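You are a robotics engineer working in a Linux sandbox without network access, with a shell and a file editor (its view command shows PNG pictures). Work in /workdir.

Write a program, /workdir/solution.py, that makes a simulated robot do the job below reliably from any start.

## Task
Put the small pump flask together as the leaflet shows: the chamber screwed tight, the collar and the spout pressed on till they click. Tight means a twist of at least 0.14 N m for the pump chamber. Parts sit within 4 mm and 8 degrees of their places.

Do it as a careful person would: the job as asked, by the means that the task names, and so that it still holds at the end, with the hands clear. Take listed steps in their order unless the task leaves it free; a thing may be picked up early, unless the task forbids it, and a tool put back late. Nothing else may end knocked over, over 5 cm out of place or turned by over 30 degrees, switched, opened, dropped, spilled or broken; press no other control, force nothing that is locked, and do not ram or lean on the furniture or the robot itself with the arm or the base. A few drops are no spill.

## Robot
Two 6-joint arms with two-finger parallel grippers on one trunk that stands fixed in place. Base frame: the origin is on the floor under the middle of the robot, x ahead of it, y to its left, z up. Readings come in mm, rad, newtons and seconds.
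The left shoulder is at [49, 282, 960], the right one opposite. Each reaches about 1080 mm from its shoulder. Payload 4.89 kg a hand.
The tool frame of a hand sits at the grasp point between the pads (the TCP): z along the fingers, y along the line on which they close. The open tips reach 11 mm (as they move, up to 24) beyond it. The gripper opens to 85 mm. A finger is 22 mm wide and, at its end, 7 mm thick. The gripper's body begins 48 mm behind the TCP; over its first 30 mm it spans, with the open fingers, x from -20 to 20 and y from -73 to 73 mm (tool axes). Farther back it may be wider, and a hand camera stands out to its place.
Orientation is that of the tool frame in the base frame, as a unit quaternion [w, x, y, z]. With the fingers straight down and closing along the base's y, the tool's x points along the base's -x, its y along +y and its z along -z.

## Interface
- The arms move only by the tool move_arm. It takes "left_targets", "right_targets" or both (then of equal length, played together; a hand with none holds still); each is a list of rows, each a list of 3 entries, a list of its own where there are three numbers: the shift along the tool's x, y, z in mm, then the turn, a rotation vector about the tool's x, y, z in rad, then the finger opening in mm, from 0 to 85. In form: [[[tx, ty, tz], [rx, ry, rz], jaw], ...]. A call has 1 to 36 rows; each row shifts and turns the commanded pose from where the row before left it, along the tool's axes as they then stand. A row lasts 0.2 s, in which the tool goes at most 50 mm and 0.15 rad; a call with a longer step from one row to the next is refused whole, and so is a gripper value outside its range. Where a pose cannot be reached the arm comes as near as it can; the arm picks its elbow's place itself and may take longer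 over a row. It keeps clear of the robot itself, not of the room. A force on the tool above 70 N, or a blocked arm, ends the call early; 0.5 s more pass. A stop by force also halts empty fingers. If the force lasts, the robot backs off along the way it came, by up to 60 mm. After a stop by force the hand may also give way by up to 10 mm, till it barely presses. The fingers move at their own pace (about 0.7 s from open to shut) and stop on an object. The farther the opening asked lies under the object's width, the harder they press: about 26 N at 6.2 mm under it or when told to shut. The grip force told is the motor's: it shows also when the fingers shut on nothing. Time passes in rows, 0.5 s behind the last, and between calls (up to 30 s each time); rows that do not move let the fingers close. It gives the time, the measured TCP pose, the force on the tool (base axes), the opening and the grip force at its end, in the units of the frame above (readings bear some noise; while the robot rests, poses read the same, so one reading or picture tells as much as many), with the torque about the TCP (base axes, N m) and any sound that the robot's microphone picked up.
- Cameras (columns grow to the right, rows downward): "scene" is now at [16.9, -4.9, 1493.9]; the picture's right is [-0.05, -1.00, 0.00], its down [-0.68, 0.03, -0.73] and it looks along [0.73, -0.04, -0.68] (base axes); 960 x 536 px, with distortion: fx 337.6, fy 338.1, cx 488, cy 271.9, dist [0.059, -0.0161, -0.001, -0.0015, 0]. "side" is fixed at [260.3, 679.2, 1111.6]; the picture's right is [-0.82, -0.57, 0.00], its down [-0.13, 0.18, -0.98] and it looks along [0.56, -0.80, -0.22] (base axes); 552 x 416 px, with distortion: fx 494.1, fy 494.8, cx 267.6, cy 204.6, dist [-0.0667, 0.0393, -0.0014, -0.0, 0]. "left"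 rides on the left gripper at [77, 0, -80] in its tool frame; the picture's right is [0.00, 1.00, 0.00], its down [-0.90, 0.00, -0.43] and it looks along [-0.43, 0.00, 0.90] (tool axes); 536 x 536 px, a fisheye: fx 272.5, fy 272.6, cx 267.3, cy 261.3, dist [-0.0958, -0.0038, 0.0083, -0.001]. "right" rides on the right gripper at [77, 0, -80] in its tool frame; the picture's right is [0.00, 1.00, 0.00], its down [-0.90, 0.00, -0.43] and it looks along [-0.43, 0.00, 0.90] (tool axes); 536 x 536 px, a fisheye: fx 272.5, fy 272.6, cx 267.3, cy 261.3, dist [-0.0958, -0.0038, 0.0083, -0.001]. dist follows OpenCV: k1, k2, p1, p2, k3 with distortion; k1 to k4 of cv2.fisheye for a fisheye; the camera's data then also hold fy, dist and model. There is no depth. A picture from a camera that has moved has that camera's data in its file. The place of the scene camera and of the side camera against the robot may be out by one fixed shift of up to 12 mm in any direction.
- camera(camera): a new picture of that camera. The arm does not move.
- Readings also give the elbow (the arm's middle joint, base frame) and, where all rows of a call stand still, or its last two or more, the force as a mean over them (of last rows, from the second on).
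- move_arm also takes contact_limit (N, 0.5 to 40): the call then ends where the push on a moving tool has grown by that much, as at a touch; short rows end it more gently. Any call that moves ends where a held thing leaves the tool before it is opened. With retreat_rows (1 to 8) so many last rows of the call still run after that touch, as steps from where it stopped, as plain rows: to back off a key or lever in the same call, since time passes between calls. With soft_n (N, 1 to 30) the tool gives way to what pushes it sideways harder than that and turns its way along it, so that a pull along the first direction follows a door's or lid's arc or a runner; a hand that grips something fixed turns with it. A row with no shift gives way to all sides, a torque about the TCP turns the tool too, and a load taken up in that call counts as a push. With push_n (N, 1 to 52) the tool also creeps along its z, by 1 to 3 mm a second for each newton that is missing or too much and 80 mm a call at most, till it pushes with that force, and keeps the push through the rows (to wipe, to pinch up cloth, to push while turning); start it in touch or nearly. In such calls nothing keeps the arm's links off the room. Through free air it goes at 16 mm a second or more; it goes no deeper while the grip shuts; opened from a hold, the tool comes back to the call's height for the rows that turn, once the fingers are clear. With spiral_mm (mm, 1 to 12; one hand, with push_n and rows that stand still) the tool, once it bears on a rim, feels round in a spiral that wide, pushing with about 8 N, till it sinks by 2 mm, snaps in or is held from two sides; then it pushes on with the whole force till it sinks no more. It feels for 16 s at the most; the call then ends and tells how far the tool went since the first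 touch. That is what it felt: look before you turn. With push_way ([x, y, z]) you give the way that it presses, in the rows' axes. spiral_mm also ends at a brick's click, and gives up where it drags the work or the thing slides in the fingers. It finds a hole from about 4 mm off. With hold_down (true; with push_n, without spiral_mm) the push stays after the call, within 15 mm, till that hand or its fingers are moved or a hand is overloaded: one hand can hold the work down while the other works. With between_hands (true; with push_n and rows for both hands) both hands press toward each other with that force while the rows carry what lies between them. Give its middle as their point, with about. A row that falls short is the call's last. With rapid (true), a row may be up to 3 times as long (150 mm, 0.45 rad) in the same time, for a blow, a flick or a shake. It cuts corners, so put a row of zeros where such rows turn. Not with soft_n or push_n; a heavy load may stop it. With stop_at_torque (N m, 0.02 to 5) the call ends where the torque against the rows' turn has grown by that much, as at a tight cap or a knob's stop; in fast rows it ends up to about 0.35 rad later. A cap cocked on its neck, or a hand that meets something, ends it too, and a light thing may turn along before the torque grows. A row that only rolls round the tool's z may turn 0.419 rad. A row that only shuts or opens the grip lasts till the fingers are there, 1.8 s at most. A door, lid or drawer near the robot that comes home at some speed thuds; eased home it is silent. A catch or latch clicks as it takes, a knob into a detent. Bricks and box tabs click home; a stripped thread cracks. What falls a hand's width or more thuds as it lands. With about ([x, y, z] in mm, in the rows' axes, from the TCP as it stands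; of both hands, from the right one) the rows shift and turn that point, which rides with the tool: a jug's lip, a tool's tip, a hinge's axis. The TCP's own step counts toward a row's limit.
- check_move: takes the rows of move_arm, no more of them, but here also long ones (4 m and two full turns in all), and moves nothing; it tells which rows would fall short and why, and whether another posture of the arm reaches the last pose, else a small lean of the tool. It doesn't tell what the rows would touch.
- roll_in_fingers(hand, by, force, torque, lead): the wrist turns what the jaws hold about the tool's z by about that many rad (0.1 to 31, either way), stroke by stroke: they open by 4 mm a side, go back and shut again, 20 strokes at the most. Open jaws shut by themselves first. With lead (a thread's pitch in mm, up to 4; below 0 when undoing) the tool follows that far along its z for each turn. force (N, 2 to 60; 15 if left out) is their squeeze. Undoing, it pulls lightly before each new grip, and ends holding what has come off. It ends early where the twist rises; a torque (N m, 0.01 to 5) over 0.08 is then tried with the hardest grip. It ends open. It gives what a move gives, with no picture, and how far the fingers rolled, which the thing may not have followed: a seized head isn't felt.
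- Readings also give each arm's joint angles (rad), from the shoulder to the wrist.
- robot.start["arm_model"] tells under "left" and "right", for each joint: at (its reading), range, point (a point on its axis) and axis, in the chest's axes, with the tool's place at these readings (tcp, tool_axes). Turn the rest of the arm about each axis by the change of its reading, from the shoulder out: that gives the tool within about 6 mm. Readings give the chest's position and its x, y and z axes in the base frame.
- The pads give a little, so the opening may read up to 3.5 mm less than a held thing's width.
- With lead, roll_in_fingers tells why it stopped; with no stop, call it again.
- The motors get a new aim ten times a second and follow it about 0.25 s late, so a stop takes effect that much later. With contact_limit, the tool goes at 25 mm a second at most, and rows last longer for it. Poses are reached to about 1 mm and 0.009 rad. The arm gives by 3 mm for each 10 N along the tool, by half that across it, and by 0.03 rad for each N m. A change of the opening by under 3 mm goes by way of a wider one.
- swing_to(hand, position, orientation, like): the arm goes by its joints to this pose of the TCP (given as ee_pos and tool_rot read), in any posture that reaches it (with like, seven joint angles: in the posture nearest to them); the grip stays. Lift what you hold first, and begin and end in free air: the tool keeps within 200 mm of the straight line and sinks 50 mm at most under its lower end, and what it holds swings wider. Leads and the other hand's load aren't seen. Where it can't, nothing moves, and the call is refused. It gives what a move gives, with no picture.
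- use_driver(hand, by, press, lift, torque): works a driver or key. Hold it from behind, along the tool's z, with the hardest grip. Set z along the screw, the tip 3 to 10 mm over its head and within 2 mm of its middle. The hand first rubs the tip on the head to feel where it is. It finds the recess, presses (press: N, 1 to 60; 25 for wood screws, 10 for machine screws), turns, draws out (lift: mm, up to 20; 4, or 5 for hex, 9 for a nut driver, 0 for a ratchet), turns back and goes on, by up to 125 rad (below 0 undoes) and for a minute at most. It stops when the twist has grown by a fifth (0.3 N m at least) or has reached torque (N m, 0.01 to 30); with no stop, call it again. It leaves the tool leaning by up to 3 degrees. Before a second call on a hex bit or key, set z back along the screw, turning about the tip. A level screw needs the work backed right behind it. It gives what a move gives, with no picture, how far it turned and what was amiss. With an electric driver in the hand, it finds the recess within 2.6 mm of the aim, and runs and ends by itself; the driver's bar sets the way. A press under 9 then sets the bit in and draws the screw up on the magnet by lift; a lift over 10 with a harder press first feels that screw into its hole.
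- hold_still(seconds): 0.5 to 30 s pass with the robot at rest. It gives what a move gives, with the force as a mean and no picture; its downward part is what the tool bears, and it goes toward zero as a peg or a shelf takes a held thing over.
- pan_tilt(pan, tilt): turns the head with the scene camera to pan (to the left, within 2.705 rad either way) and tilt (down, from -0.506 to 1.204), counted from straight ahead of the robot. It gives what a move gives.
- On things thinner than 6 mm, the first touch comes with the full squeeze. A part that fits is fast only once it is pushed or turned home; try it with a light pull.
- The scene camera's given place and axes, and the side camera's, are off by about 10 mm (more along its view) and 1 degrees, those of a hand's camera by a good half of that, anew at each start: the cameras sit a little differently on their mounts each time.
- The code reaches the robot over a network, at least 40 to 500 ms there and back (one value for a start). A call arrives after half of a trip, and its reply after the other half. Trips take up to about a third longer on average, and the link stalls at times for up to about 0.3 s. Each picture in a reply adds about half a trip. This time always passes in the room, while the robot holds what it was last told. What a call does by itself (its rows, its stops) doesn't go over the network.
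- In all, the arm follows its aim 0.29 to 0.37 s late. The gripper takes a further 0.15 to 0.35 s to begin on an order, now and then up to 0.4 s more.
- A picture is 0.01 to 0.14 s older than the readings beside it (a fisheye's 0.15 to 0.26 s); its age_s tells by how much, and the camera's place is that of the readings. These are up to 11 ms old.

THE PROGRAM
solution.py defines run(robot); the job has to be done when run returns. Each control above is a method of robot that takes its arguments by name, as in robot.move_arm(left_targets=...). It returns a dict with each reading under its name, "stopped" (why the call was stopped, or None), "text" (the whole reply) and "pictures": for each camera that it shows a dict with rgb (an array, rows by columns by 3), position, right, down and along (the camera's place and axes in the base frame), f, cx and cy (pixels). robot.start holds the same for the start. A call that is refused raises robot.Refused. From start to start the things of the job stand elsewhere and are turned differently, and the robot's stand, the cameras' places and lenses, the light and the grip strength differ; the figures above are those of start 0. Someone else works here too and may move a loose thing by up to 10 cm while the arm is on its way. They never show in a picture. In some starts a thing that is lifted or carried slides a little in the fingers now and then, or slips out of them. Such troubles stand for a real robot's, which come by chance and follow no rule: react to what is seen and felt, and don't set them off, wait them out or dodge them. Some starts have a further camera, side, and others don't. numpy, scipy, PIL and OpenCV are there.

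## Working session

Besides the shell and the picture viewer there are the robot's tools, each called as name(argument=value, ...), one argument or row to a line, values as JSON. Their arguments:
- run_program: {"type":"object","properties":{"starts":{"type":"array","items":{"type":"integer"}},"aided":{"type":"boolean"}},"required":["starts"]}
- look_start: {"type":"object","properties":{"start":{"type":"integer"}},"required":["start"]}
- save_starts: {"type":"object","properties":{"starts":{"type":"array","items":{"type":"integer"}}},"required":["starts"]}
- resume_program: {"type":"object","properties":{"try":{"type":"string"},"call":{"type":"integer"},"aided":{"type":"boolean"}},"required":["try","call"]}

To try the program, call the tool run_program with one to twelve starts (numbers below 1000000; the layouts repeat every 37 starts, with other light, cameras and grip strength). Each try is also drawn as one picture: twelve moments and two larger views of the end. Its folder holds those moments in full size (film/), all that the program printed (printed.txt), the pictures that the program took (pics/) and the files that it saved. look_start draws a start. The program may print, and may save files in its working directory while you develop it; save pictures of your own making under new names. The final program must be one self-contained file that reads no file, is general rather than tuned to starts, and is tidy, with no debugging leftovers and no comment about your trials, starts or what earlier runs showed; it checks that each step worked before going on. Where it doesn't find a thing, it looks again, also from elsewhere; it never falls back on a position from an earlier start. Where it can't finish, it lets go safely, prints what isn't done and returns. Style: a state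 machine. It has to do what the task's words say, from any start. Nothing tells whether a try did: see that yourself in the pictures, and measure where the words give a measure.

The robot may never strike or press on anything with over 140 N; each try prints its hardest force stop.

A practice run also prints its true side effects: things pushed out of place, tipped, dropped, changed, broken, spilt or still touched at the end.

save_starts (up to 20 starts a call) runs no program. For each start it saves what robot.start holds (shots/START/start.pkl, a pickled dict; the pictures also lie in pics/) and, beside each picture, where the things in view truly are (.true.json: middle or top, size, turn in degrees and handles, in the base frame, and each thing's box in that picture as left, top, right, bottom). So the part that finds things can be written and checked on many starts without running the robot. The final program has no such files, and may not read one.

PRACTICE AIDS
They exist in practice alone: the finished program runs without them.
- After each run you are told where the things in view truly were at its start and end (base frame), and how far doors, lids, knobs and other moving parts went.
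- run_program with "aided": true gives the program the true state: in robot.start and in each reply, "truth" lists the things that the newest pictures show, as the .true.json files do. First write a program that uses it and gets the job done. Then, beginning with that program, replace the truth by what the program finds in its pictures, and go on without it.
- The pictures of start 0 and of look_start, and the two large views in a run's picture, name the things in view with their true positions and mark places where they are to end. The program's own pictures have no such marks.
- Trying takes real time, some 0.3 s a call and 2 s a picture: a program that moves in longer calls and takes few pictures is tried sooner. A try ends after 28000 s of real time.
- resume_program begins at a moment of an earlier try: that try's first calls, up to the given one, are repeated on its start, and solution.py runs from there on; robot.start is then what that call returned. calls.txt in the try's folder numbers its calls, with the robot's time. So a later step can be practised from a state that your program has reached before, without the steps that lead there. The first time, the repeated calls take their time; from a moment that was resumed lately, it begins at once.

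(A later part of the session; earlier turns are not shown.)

run_program(
  starts=[0,9,10,11,12,13,14,15,16,17,18,19],
  aided=true,
)

```text
start 0: the program ran to its end; ended at 981 s after 470 calls; force stops 0; side effects: none; picture: runs/017_start0/film.png
truly, at the start (base frame, mm): small pump flask middle [844.0, -4.0, 817.0], turned -101.0 degrees; neck gasket middle [710.0, 123.0, 747.0], turned -116.0 degrees; short siphon middle [855.0, 241.0, 827.0], turned -97.0 degrees; air valve middle [774.0, 205.0, 756.0], turned -95.0 degrees; pump spring middle [679.0, -138.0, 757.0], turned -105.0 degrees; pump bellows middle [796.0, -146.0, 760.0], turned -105.0 degrees; red plunger middle [719.0, -222.0, 752.0], turned -112.0 degrees; pump chamber middle [866.0, 147.0, 764.0], turned -83.0 degrees; top collar middle [906.0, -231.0, 751.0], turned -118.0 degrees; flask spout middle [716.0, -47.0, 751.0], turned -168.0 degrees; wooden valve holder middle [774.0, 205.0, 748.0], turned -95.0 degrees; wooden siphon holder middle [855.0, 241.0, 770.0], turned -97.0 degrees; new seal middle [780.0, 440.0, 744.0], turned 180.0 degrees; black thumb nut middle [745.0, 530.0, 747.0], turned 180.0 degrees; brass ring nut middle [920.0, 380.0, 746.0], turned 180.0 degrees; flask leaflet middle [1026.0, 114.0, 883.0], turned -87.0 degrees
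truly, at the end (base frame, mm): small pump flask middle [829.0, 8.0, 817.0], turned -152.0 degrees; neck gasket middle [845.0, 17.0, 891.0], turned -173.0 degrees; short siphon middle [844.0, 17.0, 843.0], turned -160.0 degrees; air valve middle [844.0, 17.0, 916.0], turned -105.0 degrees; pump spring middle [844.0, 17.0, 924.0], turned -101.0 degrees; pump bellows middle [845.0, 16.0, 926.0], turned -95.0 degrees; red plunger middle [846.0, 17.0, 954.0], turned -100.0 degrees; pump chamber middle [845.0, 16.0, 907.0], turned 53.0 degrees; top collar middle [845.0, 16.0, 943.0], turned -101.0 degrees; flask spout middle [815.0, 73.0, 891.0], turned -152.0 degrees; new seal middle [780.0, 440.0, 744.0], turned 180.0 degrees; wooden valve holder middle [774.0, 205.0, 748.0], turned -95.0 degrees; black thumb nut middle [745.0, 530.0, 747.0], turned 180.0 degrees; wooden siphon holder middle [855.0, 241.0, 770.0], turned -97.0 degrees; brass ring nut middle [920.0, 380.0, 746.0], turned 180.0 degrees
The flask is together.

start 9: the program ran to its end; ended at 918 s after 356 calls; force stops 0; side effects: none; picture: runs/017_start9/film.png
truly, at the start (base frame, mm): small pump flask middle [882.0, -6.0, 817.0], turned -94.0 degrees; neck gasket middle [725.0, 75.0, 747.0], turned -109.0 degrees; short siphon middle [832.0, 247.0, 827.0], turned -74.0 degrees; air valve middle [682.0, 199.0, 756.0], turned -88.0 degrees; pump spring middle [729.0, -106.0, 757.0], turned -107.0 degrees; pump bellows middle [788.0, -128.0, 760.0], turned -99.0 degrees; red plunger middle [749.0, -212.0, 752.0], turned -81.0 degrees; pump chamber middle [818.0, 130.0, 764.0], turned -95.0 degrees; top collar middle [918.0, -193.0, 751.0], turned -122.0 degrees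; flask spout middle [717.0, -28.0, 751.0], turned -153.0 degrees; wooden valve holder middle [682.0, 199.0, 748.0], turned -88.0 degrees; wooden siphon holder middle [832.0, 247.0, 770.0], turned -74.0 degrees; new seal middle [780.0, 440.0, 744.0], turned 180.0 degrees
truly, at the end (base frame, mm): small pump flask middle [884.0, -4.0, 817.0], turned -100.0 degrees; neck gasket middle [887.0, 15.0, 891.0], turned -113.0 degrees; short siphon middle [887.0, 15.0, 843.0], turned -101.0 degrees; air valve middle [887.0, 14.0, 916.0], turned -96.0 degrees; pump spring middle [886.0, 15.0, 924.0], turned -89.0 degrees; pump bellows middle [887.0, 14.0, 926.0], turned -94.0 degrees; red plunger middle [887.0, 14.0, 954.0], turned -70.0 degrees; pump chamber middle [887.0, 14.0, 907.0], turned 74.0 degrees; top collar middle [887.0, 14.0, 943.0], turned -109.0 degrees; flask spout middle [824.0, 25.0, 891.0], turned -99.0 degrees; wooden valve holder middle [682.0, 199.0, 748.0], turned -88.0 degrees; new seal middle [780.0, 440.0, 744.0], turned 180.0 degrees; wooden siphon holder middle [832.0, 247.0, 770.0], turned -74.0 degrees; black thumb nut middle [745.0, 530.0, 747.0], turned 180.0 degrees
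The flask is together.

start 10: the program ran to its end; ended at 1574 s after 645 calls; force stops 0; side effects: none; picture: runs/017_start10/film.png
truly, at the start (base frame, mm): small pump flask middle [843.0, -8.0, 817.0], turned -87.0 degrees; neck gasket middle [723.0, 119.0, 747.0], turned -120.0 degrees; short siphon middle [834.0, 253.0, 827.0], turned -122.0 degrees; air valve middle [740.0, 208.0, 756.0], turned -124.0 degrees; pump spring middle [710.0, -151.0, 757.0], turned -91.0 degrees; pump bellows middle [793.0, -135.0, 760.0], turned -99.0 degrees; red plunger middle [769.0, -234.0, 752.0], turned -119.0 degrees; pump chamber middle [863.0, 129.0, 764.0], turned -106.0 degrees; top collar middle [860.0, -225.0, 751.0], turned -88.0 degrees; flask spout middle [716.0, -16.0, 751.0], turned -153.0 degrees; wooden valve holder middle [740.0, 208.0, 748.0], turned -124.0 degrees
truly, at the end (base frame, mm): small pump flask middle [825.0, 22.0, 817.0], turned 162.0 degrees; neck gasket middle [843.0, 17.0, 891.0], turned 123.0 degrees; short siphon middle [842.0, 17.0, 843.0], turned 111.0 degrees; air valve middle [843.0, 16.0, 916.0], turned -132.0 degrees; pump spring middle [842.0, 16.0, 924.0], turned -85.0 degrees; pump bellows middle [843.0, 16.0, 926.0], turned -110.0 degrees; red plunger middle [843.0, 16.0, 954.0], turned -105.0 degrees; pump chamber middle [843.0, 16.0, 907.0], turned -15.0 degrees; top collar middle [843.0, 16.0, 943.0], turned -72.0 degrees; flask spout middle [716.0, -16.0, 751.0], turned -153.0 degrees; wooden valve holder middle [740.0, 208.0, 748.0], turned -124.0 degrees; new seal middle [780.0, 440.0, 744.0], turned 180.0 degrees; wooden siphon holder middle [834.0, 253.0, 770.0], turned -122.0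 degrees; black thumb nut middle [745.0, 530.0, 747.0], turned 180.0 degrees
Not fitted: spout

start 11: the program ran to its end; ended at 1154 s after 406 calls; force stops 0; side effects: none; picture: runs/017_start11/film.png
truly, at the start (base frame, mm): small pump flask middle [823.0, -9.0, 817.0], turned -81.0 degrees; neck gasket middle [705.0, 126.0, 747.0], turned -70.0 degrees; short siphon middle [848.0, 259.0, 827.0], turned -67.0 degrees; air valve middle [762.0, 200.0, 756.0], turned -78.0 degrees; pump spring middle [720.0, -64.0, 757.0], turned -71.0 degrees; pump bellows middle [805.0, -143.0, 760.0], turned -74.0 degrees; red plunger middle [704.0, -202.0, 752.0], turned -88.0 degrees; pump chamber middle [848.0, 147.0, 764.0], turned -73.0 degrees; top collar middle [860.0, -223.0, 751.0], turned -102.0 degrees; flask spout middle [692.0, 39.0, 751.0], turned -168.0 degrees; wooden valve holder middle [762.0, 200.0, 748.0], turned -78.0 degrees
truly, at the end (base frame, mm): small pump flask middle [822.0, -8.0, 817.0], turned -83.0 degrees; neck gasket middle [819.0, 11.0, 891.0], turned -60.0 degrees; short siphon middle [820.0, 11.0, 843.0], turned -83.0 degrees; air valve middle [762.0, 200.0, 756.0], turned -78.0 degrees; pump spring middle [720.0, -64.0, 757.0], turned -71.0 degrees; pump bellows middle [805.0, -143.0, 760.0], turned -74.0 degrees; red plunger middle [704.0, -202.0, 752.0], turned -88.0 degrees; pump chamber middle [820.0, 10.0, 910.0], turned 26.0 degrees; top collar middle [860.0, -223.0, 751.0], turned -102.0 degrees; flask spout middle [692.0, 39.0, 751.0], turned -168.0 degrees; wooden valve holder middle [762.0, 200.0, 748.0], turned -78.0 degrees; new seal middle [780.0, 440.0, 744.0], turned 180.0 degrees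; black thumb nut middle [745.0, 530.0, 747.0], turned 180.0 degrees; wooden siphon holder middle [848.0, 259.0, 770.0], turned -67.0 degrees
Not fitted: chamber, valve, spring, bellows, plunger, collar, spout

start 12: the program ran to its end; ended at 308 s after 130 calls; force stops 0; side effects: none; picture: runs/017_start12/film.png
truly, at the start (base frame, mm): small pump flask middle [866.0, -1.0, 817.0], turned -103.0 degrees; neck gasket middle [747.0, 70.0, 747.0], turned -68.0 degrees; short siphon middle [878.0, 220.0, 827.0], turned -102.0 degrees; air valve middle [772.0, 240.0, 756.0], turned -89.0 degrees; pump spring middle [755.0, -137.0, 757.0], turned -82.0 degrees; pump bellows middle [822.0, -132.0, 760.0], turned -94.0 degrees; red plunger middle [772.0, -209.0, 752.0], turned -101.0 degrees; pump chamber middle [856.0, 130.0, 764.0], turned -93.0 degrees; top collar middle [938.0, -163.0, 751.0], turned -94.0 degrees; flask spout middle [722.0, -58.0, 751.0], turned 153.0 degrees
truly, at the end (base frame, mm): small pump flask middle [911.0, -41.0, 817.0], turned -102.0 degrees; neck gasket middle [915.0, -23.0, 891.0], turned -69.0 degrees; short siphon middle [881.0, 154.0, 781.0], turned -40.0 degrees; air valve middle [772.0, 240.0, 756.0], turned -89.0 degrees; pump spring middle [755.0, -137.0, 757.0], turned -82.0 degrees; pump bellows middle [822.0, -132.0, 760.0], turned -94.0 degrees; red plunger middle [772.0, -209.0, 752.0], turned -101.0 degrees; pump chamber middle [850.0, 131.0, 764.0], turned -93.0 degrees; top collar middle [938.0, -163.0, 751.0], turned -94.0 degrees; flask spout middle [722.0, -58.0, 751.0], turned 153.0 degrees; wooden valve holder middle [772.0, 240.0, 748.0], turned -89.0 degrees; new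 seal middle [780.0, 440.0, 744.0], turned 180.0 degrees; black thumb nut middle [745.0, 530.0, 747.0], turned 180.0 degrees; wooden siphon holder middle [872.0, 221.0, 770.0], turned -102.0 degrees
Not fitted: siphon, chamber, valve, spring, bellows, plunger, collar, spout

start 13: the program ran to its end; ended at 1863 s after 721 calls; force stops 0; side effects: none; picture: runs/017_start13/film.png
truly, at the start (base frame, mm): small pump flask middle [864.0, -1.0, 817.0], turned -85.0 degrees; neck gasket middle [695.0, 84.0, 747.0], turned -109.0 degrees; short siphon middle [883.0, 260.0, 827.0], turned -108.0 degrees; air valve middle [729.0, 192.0, 756.0], turned -103.0 degrees; pump spring middle [748.0, -92.0, 757.0], turned -73.0 degrees; pump bellows middle [866.0, -135.0, 760.0], turned -78.0 degrees; red plunger middle [767.0, -247.0, 752.0], turned -97.0 degrees; pump chamber middle [885.0, 133.0, 764.0], turned -95.0 degrees; top collar middle [894.0, -229.0, 751.0], turned -94.0 degrees; flask spout middle [748.0, 6.0, 751.0], turned 179.0 degrees; wooden valve holder middle [729.0, 192.0, 748.0], turned -103.0 degrees
truly, at the end (base frame, mm): small pump flask middle [862.0, 1.0, 817.0], turned -108.0 degrees; neck gasket middle [867.0, 18.0, 891.0], turned -131.0 degrees; short siphon middle [867.0, 18.0, 843.0], turned -146.0 degrees; air valve middle [867.0, 18.0, 916.0], turned -87.0 degrees; pump spring middle [865.0, 18.0, 924.0], turned -71.0 degrees; pump bellows middle [867.0, 18.0, 926.0], turned -71.0 degrees; red plunger middle [867.0, 18.0, 954.0], turned -82.0 degrees; pump chamber middle [868.0, 18.0, 907.0], turned 84.0 degrees; top collar middle [868.0, 18.0, 943.0], turned -72.0 degrees; flask spout middle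 [748.0, 6.0, 751.0], turned 179.0 degrees; wooden valve holder middle [730.0, 191.0, 748.0], turned -103.0 degrees; new seal middle [780.0, 440.0, 744.0], turned 180.0 degrees; black thumb nut middle [745.0, 530.0, 747.0], turned 180.0 degrees; wooden siphon holder middle [882.0, 260.0, 770.0], turned -108.0 degrees
Not fitted: spout

start 14: the program ran to its end; ended at 779 s after 287 calls; force stops 0; side effects: none; picture: runs/017_start14/film.png
truly, at the start (base frame, mm): small pump flask middle [840.0, -10.0, 817.0], turned -103.0 degrees; neck gasket middle [689.0, 137.0, 747.0], turned -92.0 degrees; short siphon middle [876.0, 227.0, 827.0], turned -71.0 degrees; air valve middle [726.0, 213.0, 756.0], turned -69.0 degrees; pump spring middle [686.0, -150.0, 757.0], turned -63.0 degrees; pump bellows middle [816.0, -152.0, 760.0], turned -85.0 degrees; red plunger middle [702.0, -219.0, 752.0], turned -98.0 degrees; pump chamber middle [843.0, 126.0, 764.0], turned -84.0 degrees; top collar middle [857.0, -236.0, 751.0], turned -81.0 degrees; flask spout middle [716.0, 37.0, 751.0], turned -140.0 degrees; wooden valve holder middle [726.0, 213.0, 748.0], turned -69.0 degrees; wooden siphon holder middle [876.0, 227.0, 770.0], turned -71.0 degrees
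truly, at the end (base frame, mm): small pump flask middle [840.0, -11.0, 817.0], turned -103.0 degrees; neck gasket middle [844.0, 8.0, 891.0], turned -109.0 degrees; short siphon middle [844.0, 8.0, 843.0], turned -87.0 degrees; air valve middle [726.0, 213.0, 756.0], turned -69.0 degrees; pump spring middle [686.0, -150.0, 757.0], turned -63.0 degrees; pump bellows middle [816.0, -152.0, 760.0], turned -85.0 degrees; red plunger middle [702.0, -219.0, 752.0], turned -98.0 degrees; pump chamber middle [924.0, 109.0, 764.0], turned -82.0 degrees; top collar middle [857.0, -236.0, 751.0], turned -81.0 degrees; flask spout middle [716.0, 37.0, 751.0], turned -140.0 degrees; wooden valve holder middle [726.0, 213.0, 748.0], turned -69.0 degrees; new seal middle [780.0, 440.0, 744.0], turned 180.0 degrees; black thumb nut middle [745.0, 530.0, 747.0], turned 180.0 degrees; wooden siphon holder middle [876.0, 228.0, 770.0], turned -71.0 degrees; brass ring nut middle [920.0, 380.0, 746.0], turned 180.0 degrees
Not fitted: chamber, valve, spring, bellows, plunger, collar, spout

start 15: the program ran to its end; ended at 1027 s after 398 calls; force stops 0; side effects: none; picture: runs/017_start15/film.png
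truly, at the start (base frame, mm): small pump flask middle [819.0, -8.0, 817.0], turned -89.0 degrees; neck gasket middle [696.0, 120.0, 747.0], turned -86.0 degrees; short siphon middle [856.0, 273.0, 827.0], turned -93.0 degrees; air valve middle [726.0, 204.0, 756.0], turned -72.0 degrees; pump spring middle [729.0, -59.0, 757.0], turned -74.0 degrees; pump bellows middle [830.0, -145.0, 760.0], turned -106.0 degrees; red plunger middle [722.0, -198.0, 752.0], turned -103.0 degrees; pump chamber middle [860.0, 121.0, 764.0], turned -112.0 degrees; top collar middle [917.0, -218.0, 751.0], turned -119.0 degrees; flask spout middle [687.0, 41.0, 751.0], turned -159.0 degrees; wooden valve holder middle [726.0, 204.0, 748.0], turned -72.0 degrees; wooden siphon holder middle [856.0, 273.0, 770.0], turned -93.0 degrees
truly, at the end (base frame, mm): small pump flask middle [818.0, -8.0, 817.0], turned -92.0 degrees; neck gasket middle [818.0, 11.0, 891.0], turned -63.0 degrees; short siphon middle [818.0, 11.0, 843.0], turned -112.0 degrees; air valve middle [726.0, 204.0, 756.0], turned -72.0 degrees; pump spring middle [729.0, -59.0, 757.0], turned -74.0 degrees; pump bellows middle [830.0, -145.0, 760.0], turned -106.0 degrees; red plunger middle [722.0, -198.0, 752.0], turned -103.0 degrees; pump chamber middle [819.0, 11.0, 910.0], turned 62.0 degrees; top collar middle [917.0, -218.0, 751.0], turned -119.0 degrees; flask spout middle [687.0, 41.0, 751.0], turned -159.0 degrees; wooden valve holder middle [726.0, 204.0, 748.0], turned -72.0 degrees; new seal middle [780.0, 440.0, 744.0], turned 180.0 degrees; black thumb nut middle [745.0, 530.0, 747.0], turned 180.0 degrees; wooden siphon holder middle [856.0, 273.0, 770.0], turned -93.0 degrees
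Not fitted: chamber, valve, spring, bellows, plunger, collar, spout

start 16: the program ran to its end; ended at 1036 s after 413 calls; force stops 0; side effects: none; picture: runs/017_start16/film.png
truly, at the start (base frame, mm): small pump flask middle [838.0, -7.0, 817.0], turned -83.0 degrees; neck gasket middle [719.0, 143.0, 747.0], turned -79.0 degrees; short siphon middle [863.0, 254.0, 827.0], turned -79.0 degrees; air valve middle [705.0, 210.0, 756.0], turned -100.0 degrees; pump spring middle [808.0, -192.0, 757.0], turned -100.0 degrees; pump bellows middle [866.0, -147.0, 760.0], turned -91.0 degrees; red plunger middle [710.0, -204.0, 752.0], turned -119.0 degrees; pump chamber middle [824.0, 159.0, 764.0], turned -114.0 degrees; top collar middle [908.0, -233.0, 751.0], turned -83.0 degrees; flask spout middle [737.0, -38.0, 751.0], turned -168.0 degrees; wooden valve holder middle [705.0, 210.0, 748.0], turned -100.0 degrees
truly, at the end (base frame, mm): small pump flask middle [814.0, 13.0, 817.0], turned 162.0 degrees; neck gasket middle [832.0, 7.0, 891.0], turned -170.0 degrees; short siphon middle [832.0, 7.0, 843.0], turned 142.0 degrees; air valve middle [832.0, 7.0, 916.0], turned -110.0 degrees; pump spring middle [833.0, 6.0, 924.0], turned -88.0 degrees; pump bellows middle [832.0, 7.0, 926.0], turned -80.0 degrees; red plunger middle [832.0, 7.0, 954.0], turned -110.0 degrees; pump chamber middle [832.0, 7.0, 907.0], turned -58.0 degrees; top collar middle [832.0, 7.0, 943.0], turned -67.0 degrees; flask spout middle [737.0, -38.0, 751.0], turned -168.0 degrees; wooden valve holder middle [704.0, 211.0, 748.0], turned -100.0 degrees; new seal middle [780.0, 440.0, 744.0], turned 180.0 degrees; black thumb nut middle [745.0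, 530.0, 747.0], turned -180.0 degrees; wooden siphon holder middle [863.0, 253.0, 770.0], turned -79.0 degrees
Not fitted: spout

start 17: the program ran to its end; ended at 1147 s after 517 calls; force stops 0; side effects: none; picture: runs/017_start17/film.png
truly, at the start (base frame, mm): small pump flask middle [834.0, -9.0, 817.0], turned -101.0 degrees; neck gasket middle [720.0, 126.0, 747.0], turned -101.0 degrees; short siphon middle [847.0, 259.0, 827.0], turned -110.0 degrees; air valve middle [747.0, 255.0, 756.0], turned -92.0 degrees; pump spring middle [705.0, -117.0, 757.0], turned -74.0 degrees; pump bellows middle [840.0, -136.0, 760.0], turned -85.0 degrees; red plunger middle [707.0, -198.0, 752.0], turned -109.0 degrees; pump chamber middle [864.0, 135.0, 764.0], turned -83.0 degrees; top collar middle [841.0, -216.0, 751.0], turned -101.0 degrees; flask spout middle [698.0, 11.0, 751.0], turned 176.0 degrees; wooden valve holder middle [747.0, 255.0, 748.0], turned -92.0 degrees
truly, at the end (base frame, mm): small pump flask middle [833.0, -5.0, 817.0], turned -112.0 degrees; neck gasket middle [840.0, 12.0, 891.0], turned -113.0 degrees; short siphon middle [840.0, 12.0, 843.0], turned -137.0 degrees; air valve middle [840.0, 13.0, 916.0], turned -105.0 degrees; pump spring middle [840.0, 12.0, 924.0], turned -71.0 degrees; pump bellows middle [841.0, 12.0, 926.0], turned -92.0 degrees; red plunger middle [841.0, 12.0, 954.0], turned -107.0 degrees; pump chamber middle [840.0, 12.0, 907.0], turned 93.0 degrees; top collar middle [840.0, 12.0, 943.0], turned -87.0 degrees; flask spout middle [781.0, 36.0, 891.0], turned -112.0 degrees; wooden valve holder middle [747.0, 255.0, 748.0], turned -92.0 degrees; new seal middle [780.0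, 440.0, 744.0], turned 180.0 degrees; black thumb nut middle [745.0, 530.0, 747.0], turned 180.0 degrees; wooden siphon holder middle [847.0, 260.0, 770.0], turned -110.0 degrees
The flask is together.

start 18: the program ran to its end; ended at 1571 s after 738 calls; force stops 0; side effects: none; picture: runs/017_start18/film.png
truly, at the start (base frame, mm): small pump flask middle [887.0, 1.0, 817.0], turned -83.0 degrees; neck gasket middle [776.0, 71.0, 747.0], turned -83.0 degrees; short siphon middle [876.0, 250.0, 827.0], turned -104.0 degrees; air valve middle [789.0, 187.0, 756.0], turned -85.0 degrees; pump spring middle [785.0, -103.0, 757.0], turned -106.0 degrees; pump bellows middle [822.0, -169.0, 760.0], turned -103.0 degrees; red plunger middle [747.0, -239.0, 752.0], turned -108.0 degrees; pump chamber middle [883.0, 138.0, 764.0], turned -126.0 degrees; top collar middle [903.0, -231.0, 751.0], turned -95.0 degrees; flask spout middle [711.0, -5.0, 751.0], turned 178.0 degrees; wooden valve holder middle [789.0, 187.0, 748.0], turned -85.0 degrees; wooden siphon holder middle [876.0, 250.0, 770.0], turned -104.0 degrees; new seal middle [780.0, 440.0, 744.0], turned 180.0 degrees
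truly, at the end (base frame, mm): small pump flask middle [880.0, 10.0, 817.0], turned -117.0 degrees; neck gasket middle [889.0, 27.0, 891.0], turned -117.0 degrees; short siphon middle [889.0, 26.0, 843.0], turned -155.0 degrees; air valve middle [889.0, 27.0, 916.0], turned -93.0 degrees; pump spring middle [889.0, 27.0, 924.0], turned -102.0 degrees; pump bellows middle [889.0, 26.0, 926.0], turned -95.0 degrees; red plunger middle [889.0, 26.0, 954.0], turned -95.0 degrees; pump chamber middle [889.0, 26.0, 907.0], turned 26.0 degrees; top collar middle [916.0, -69.0, 768.0], turned 158.0 degrees; flask spout middle [711.0, -5.0, 751.0], turned 178.0 degrees; new seal middle [780.0, 440.0, 744.0], turned 180.0 degrees; wooden valve holder middle [789.0, 188.0, 748.0], turned -85.0 degrees; black thumb nut middle [745.0, 530.0, 747.0], turned 180.0 degrees; wooden siphon holder middle [877.0, 250.0, 770.0], turned -104.0 degrees
Not fitted: collar, spout

start 19: the program ran to its end; ended at 1076 s after 557 calls; force stops 0; side effects: pf spout on the floor; picture: runs/017_start19/film.png
truly, at the start (base frame, mm): small pump flask middle [872.0, -5.0, 817.0], turned -84.0 degrees; neck gasket middle [755.0, 74.0, 747.0], turned -95.0 degrees; short siphon middle [856.0, 257.0, 827.0], turned -124.0 degrees; air valve middle [700.0, 201.0, 756.0], turned -113.0 degrees; pump spring middle [721.0, -144.0, 757.0], turned -62.0 degrees; pump bellows middle [825.0, -182.0, 760.0], turned -74.0 degrees; red plunger middle [743.0, -233.0, 752.0], turned -61.0 degrees; pump chamber middle [853.0, 131.0, 764.0], turned -56.0 degrees; top collar middle [953.0, -212.0, 751.0], turned -121.0 degrees; flask spout middle [703.0, -5.0, 751.0], turned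 172.0 degrees; wooden valve holder middle [700.0, 201.0, 748.0], turned -113.0 degrees
truly, at the end (base frame, mm): small pump flask middle [856.0, 30.0, 817.0], turned 139.0 degrees; neck gasket middle [870.0, 19.0, 891.0], turned 128.0 degrees; short siphon middle [869.0, 19.0, 843.0], turned 87.0 degrees; air valve middle [869.0, 19.0, 916.0], turned -119.0 degrees; pump spring middle [869.0, 18.0, 924.0], turned -46.0 degrees; pump bellows middle [870.0, 19.0, 926.0], turned -64.0 degrees; red plunger middle [870.0, 19.0, 954.0], turned -48.0 degrees; pump chamber middle [870.0, 18.0, 907.0], turned -5.0 degrees; top collar middle [870.0, 18.0, 943.0], turned -106.0 degrees; flask spout middle [248.0, -607.0, 10.0], turned 37.0 degrees; wooden valve holder middle [700.0, 202.0, 748.0], turned -113.0 degrees; new seal middle [780.0, 440.0, 744.0], turned 180.0 degrees; black thumb nut middle [745.0, 530.0, 747.0], turned 180.0 degrees; wooden siphon holder middle [856.0, 257.0, 770.0], turned -124.0 degrees
Not fitted: spout
```

```bash
cd /workdir; for s in 0 9 10 11 12 13 14 15 16 17 18 19; do echo "#### $s"; grep "NOTE" runs/017_start$s/log.txt | cut -c6-130 | awk '{k=$0; if(k==l){n++}else{if(n>0)print "   x" n+1; n=0; print k}; l=k}' | head -14; done
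```

```text
#### 0
chamber: it does not come tight
chamber: it is not home
[619] MOVED flask [839.0, 0.0, 817.0] -113.0 -> [829.0, 8.0, 817.0] -151.0 0
The flask is together.
#### 9
The flask is together.
#### 10
chamber: it does not come tight
chamber: it is not home
[573] MOVED flask [840.0, -5.0, 817.0] -99.0 -> [825.0, 22.0, 817.0] 162.0 0
bellows: the fingers did not get hold of it
spout: the hand met something on its way
   x8
Not fitted: spout
#### 11
chamber: it does not come tight
chamber: the flask is not where it was
   x2
chamber: the chamber is not where it was
chamber: the flask is not where it was
   x4
Not fitted: chamber, valve, spring, bellows, plunger, collar, spout
#### 12
[12] MOVED flask [866.0, -1.0, 817.0] -103.0 -> [911.0, -41.0, 817.0] -103.0 0
gasket: the flask is nowhere to be seen
siphon: the hand met something on its way
   x8
Not fitted: siphon, chamber, valve, spring, bellows, plunger, collar, spout
#### 13
chamber: it does not come tight
chamber: it is not home
collar: it slipped out of the fingers
spout: the hand met something on its way
   x8
Not fitted: spout
#### 14
[163] MOVED chamber [843.0, 126.0, 764.0] -84.0 -> [924.0, 109.0, 764.0] -82.0 0
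chamber: the chamber is not where it was
chamber: the hand met something on its way
   x7
Not fitted: chamber, valve, spring, bellows, plunger, collar, spout
#### 15
chamber: it does not come tight
chamber: things have moved
chamber: the flask is not where it was
   x3
chamber: things have moved
   x3
Not fitted: chamber, valve, spring, bellows, plunger, collar, spout
#### 16
[420] MOVED flask [843.0, -1.0, 818.0] -94.0 -> [821.0, 4.0, 817.0] 173.0 0
spout: the hand met something on its way
spout: neither hand reaches it
   x2
spout: it is not home
spout: neither hand reaches it
   x4
Not fitted: spout
#### 17
chamber: it does not come tight
chamber: it is not home
[884] MOVED plunger [707.0, -198.0, 752.0] -109.0 -> [737.0, -150.0, 752.0] -114.0 0
plunger: the plunger is not where it was
The flask is together.
#### 18
chamber: it does not come tight
chamber: it is not home
collar: it slipped out of the fingers
collar: the fingers did not get hold of it
collar: things have moved
   x2
collar: the fingers did not get hold of it
   x2
collar: things have moved
   x2
Not fitted: collar, spout
#### 19
chamber: it does not come tight
chamber: it is not home
[624] MOVED flask [868.0, -2.0, 817.0] -95.0 -> [850.0, 7.0, 817.0] -177.0 0
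[641] MOVED flask [850.0, 10.0, 819.0] -177.0 -> [855.0, 31.0, 818.0] 140.0 1
spout: it slipped out of the fingers
spout: it is not home
spout: neither hand reaches it
   x6
Not fitted: spout
```

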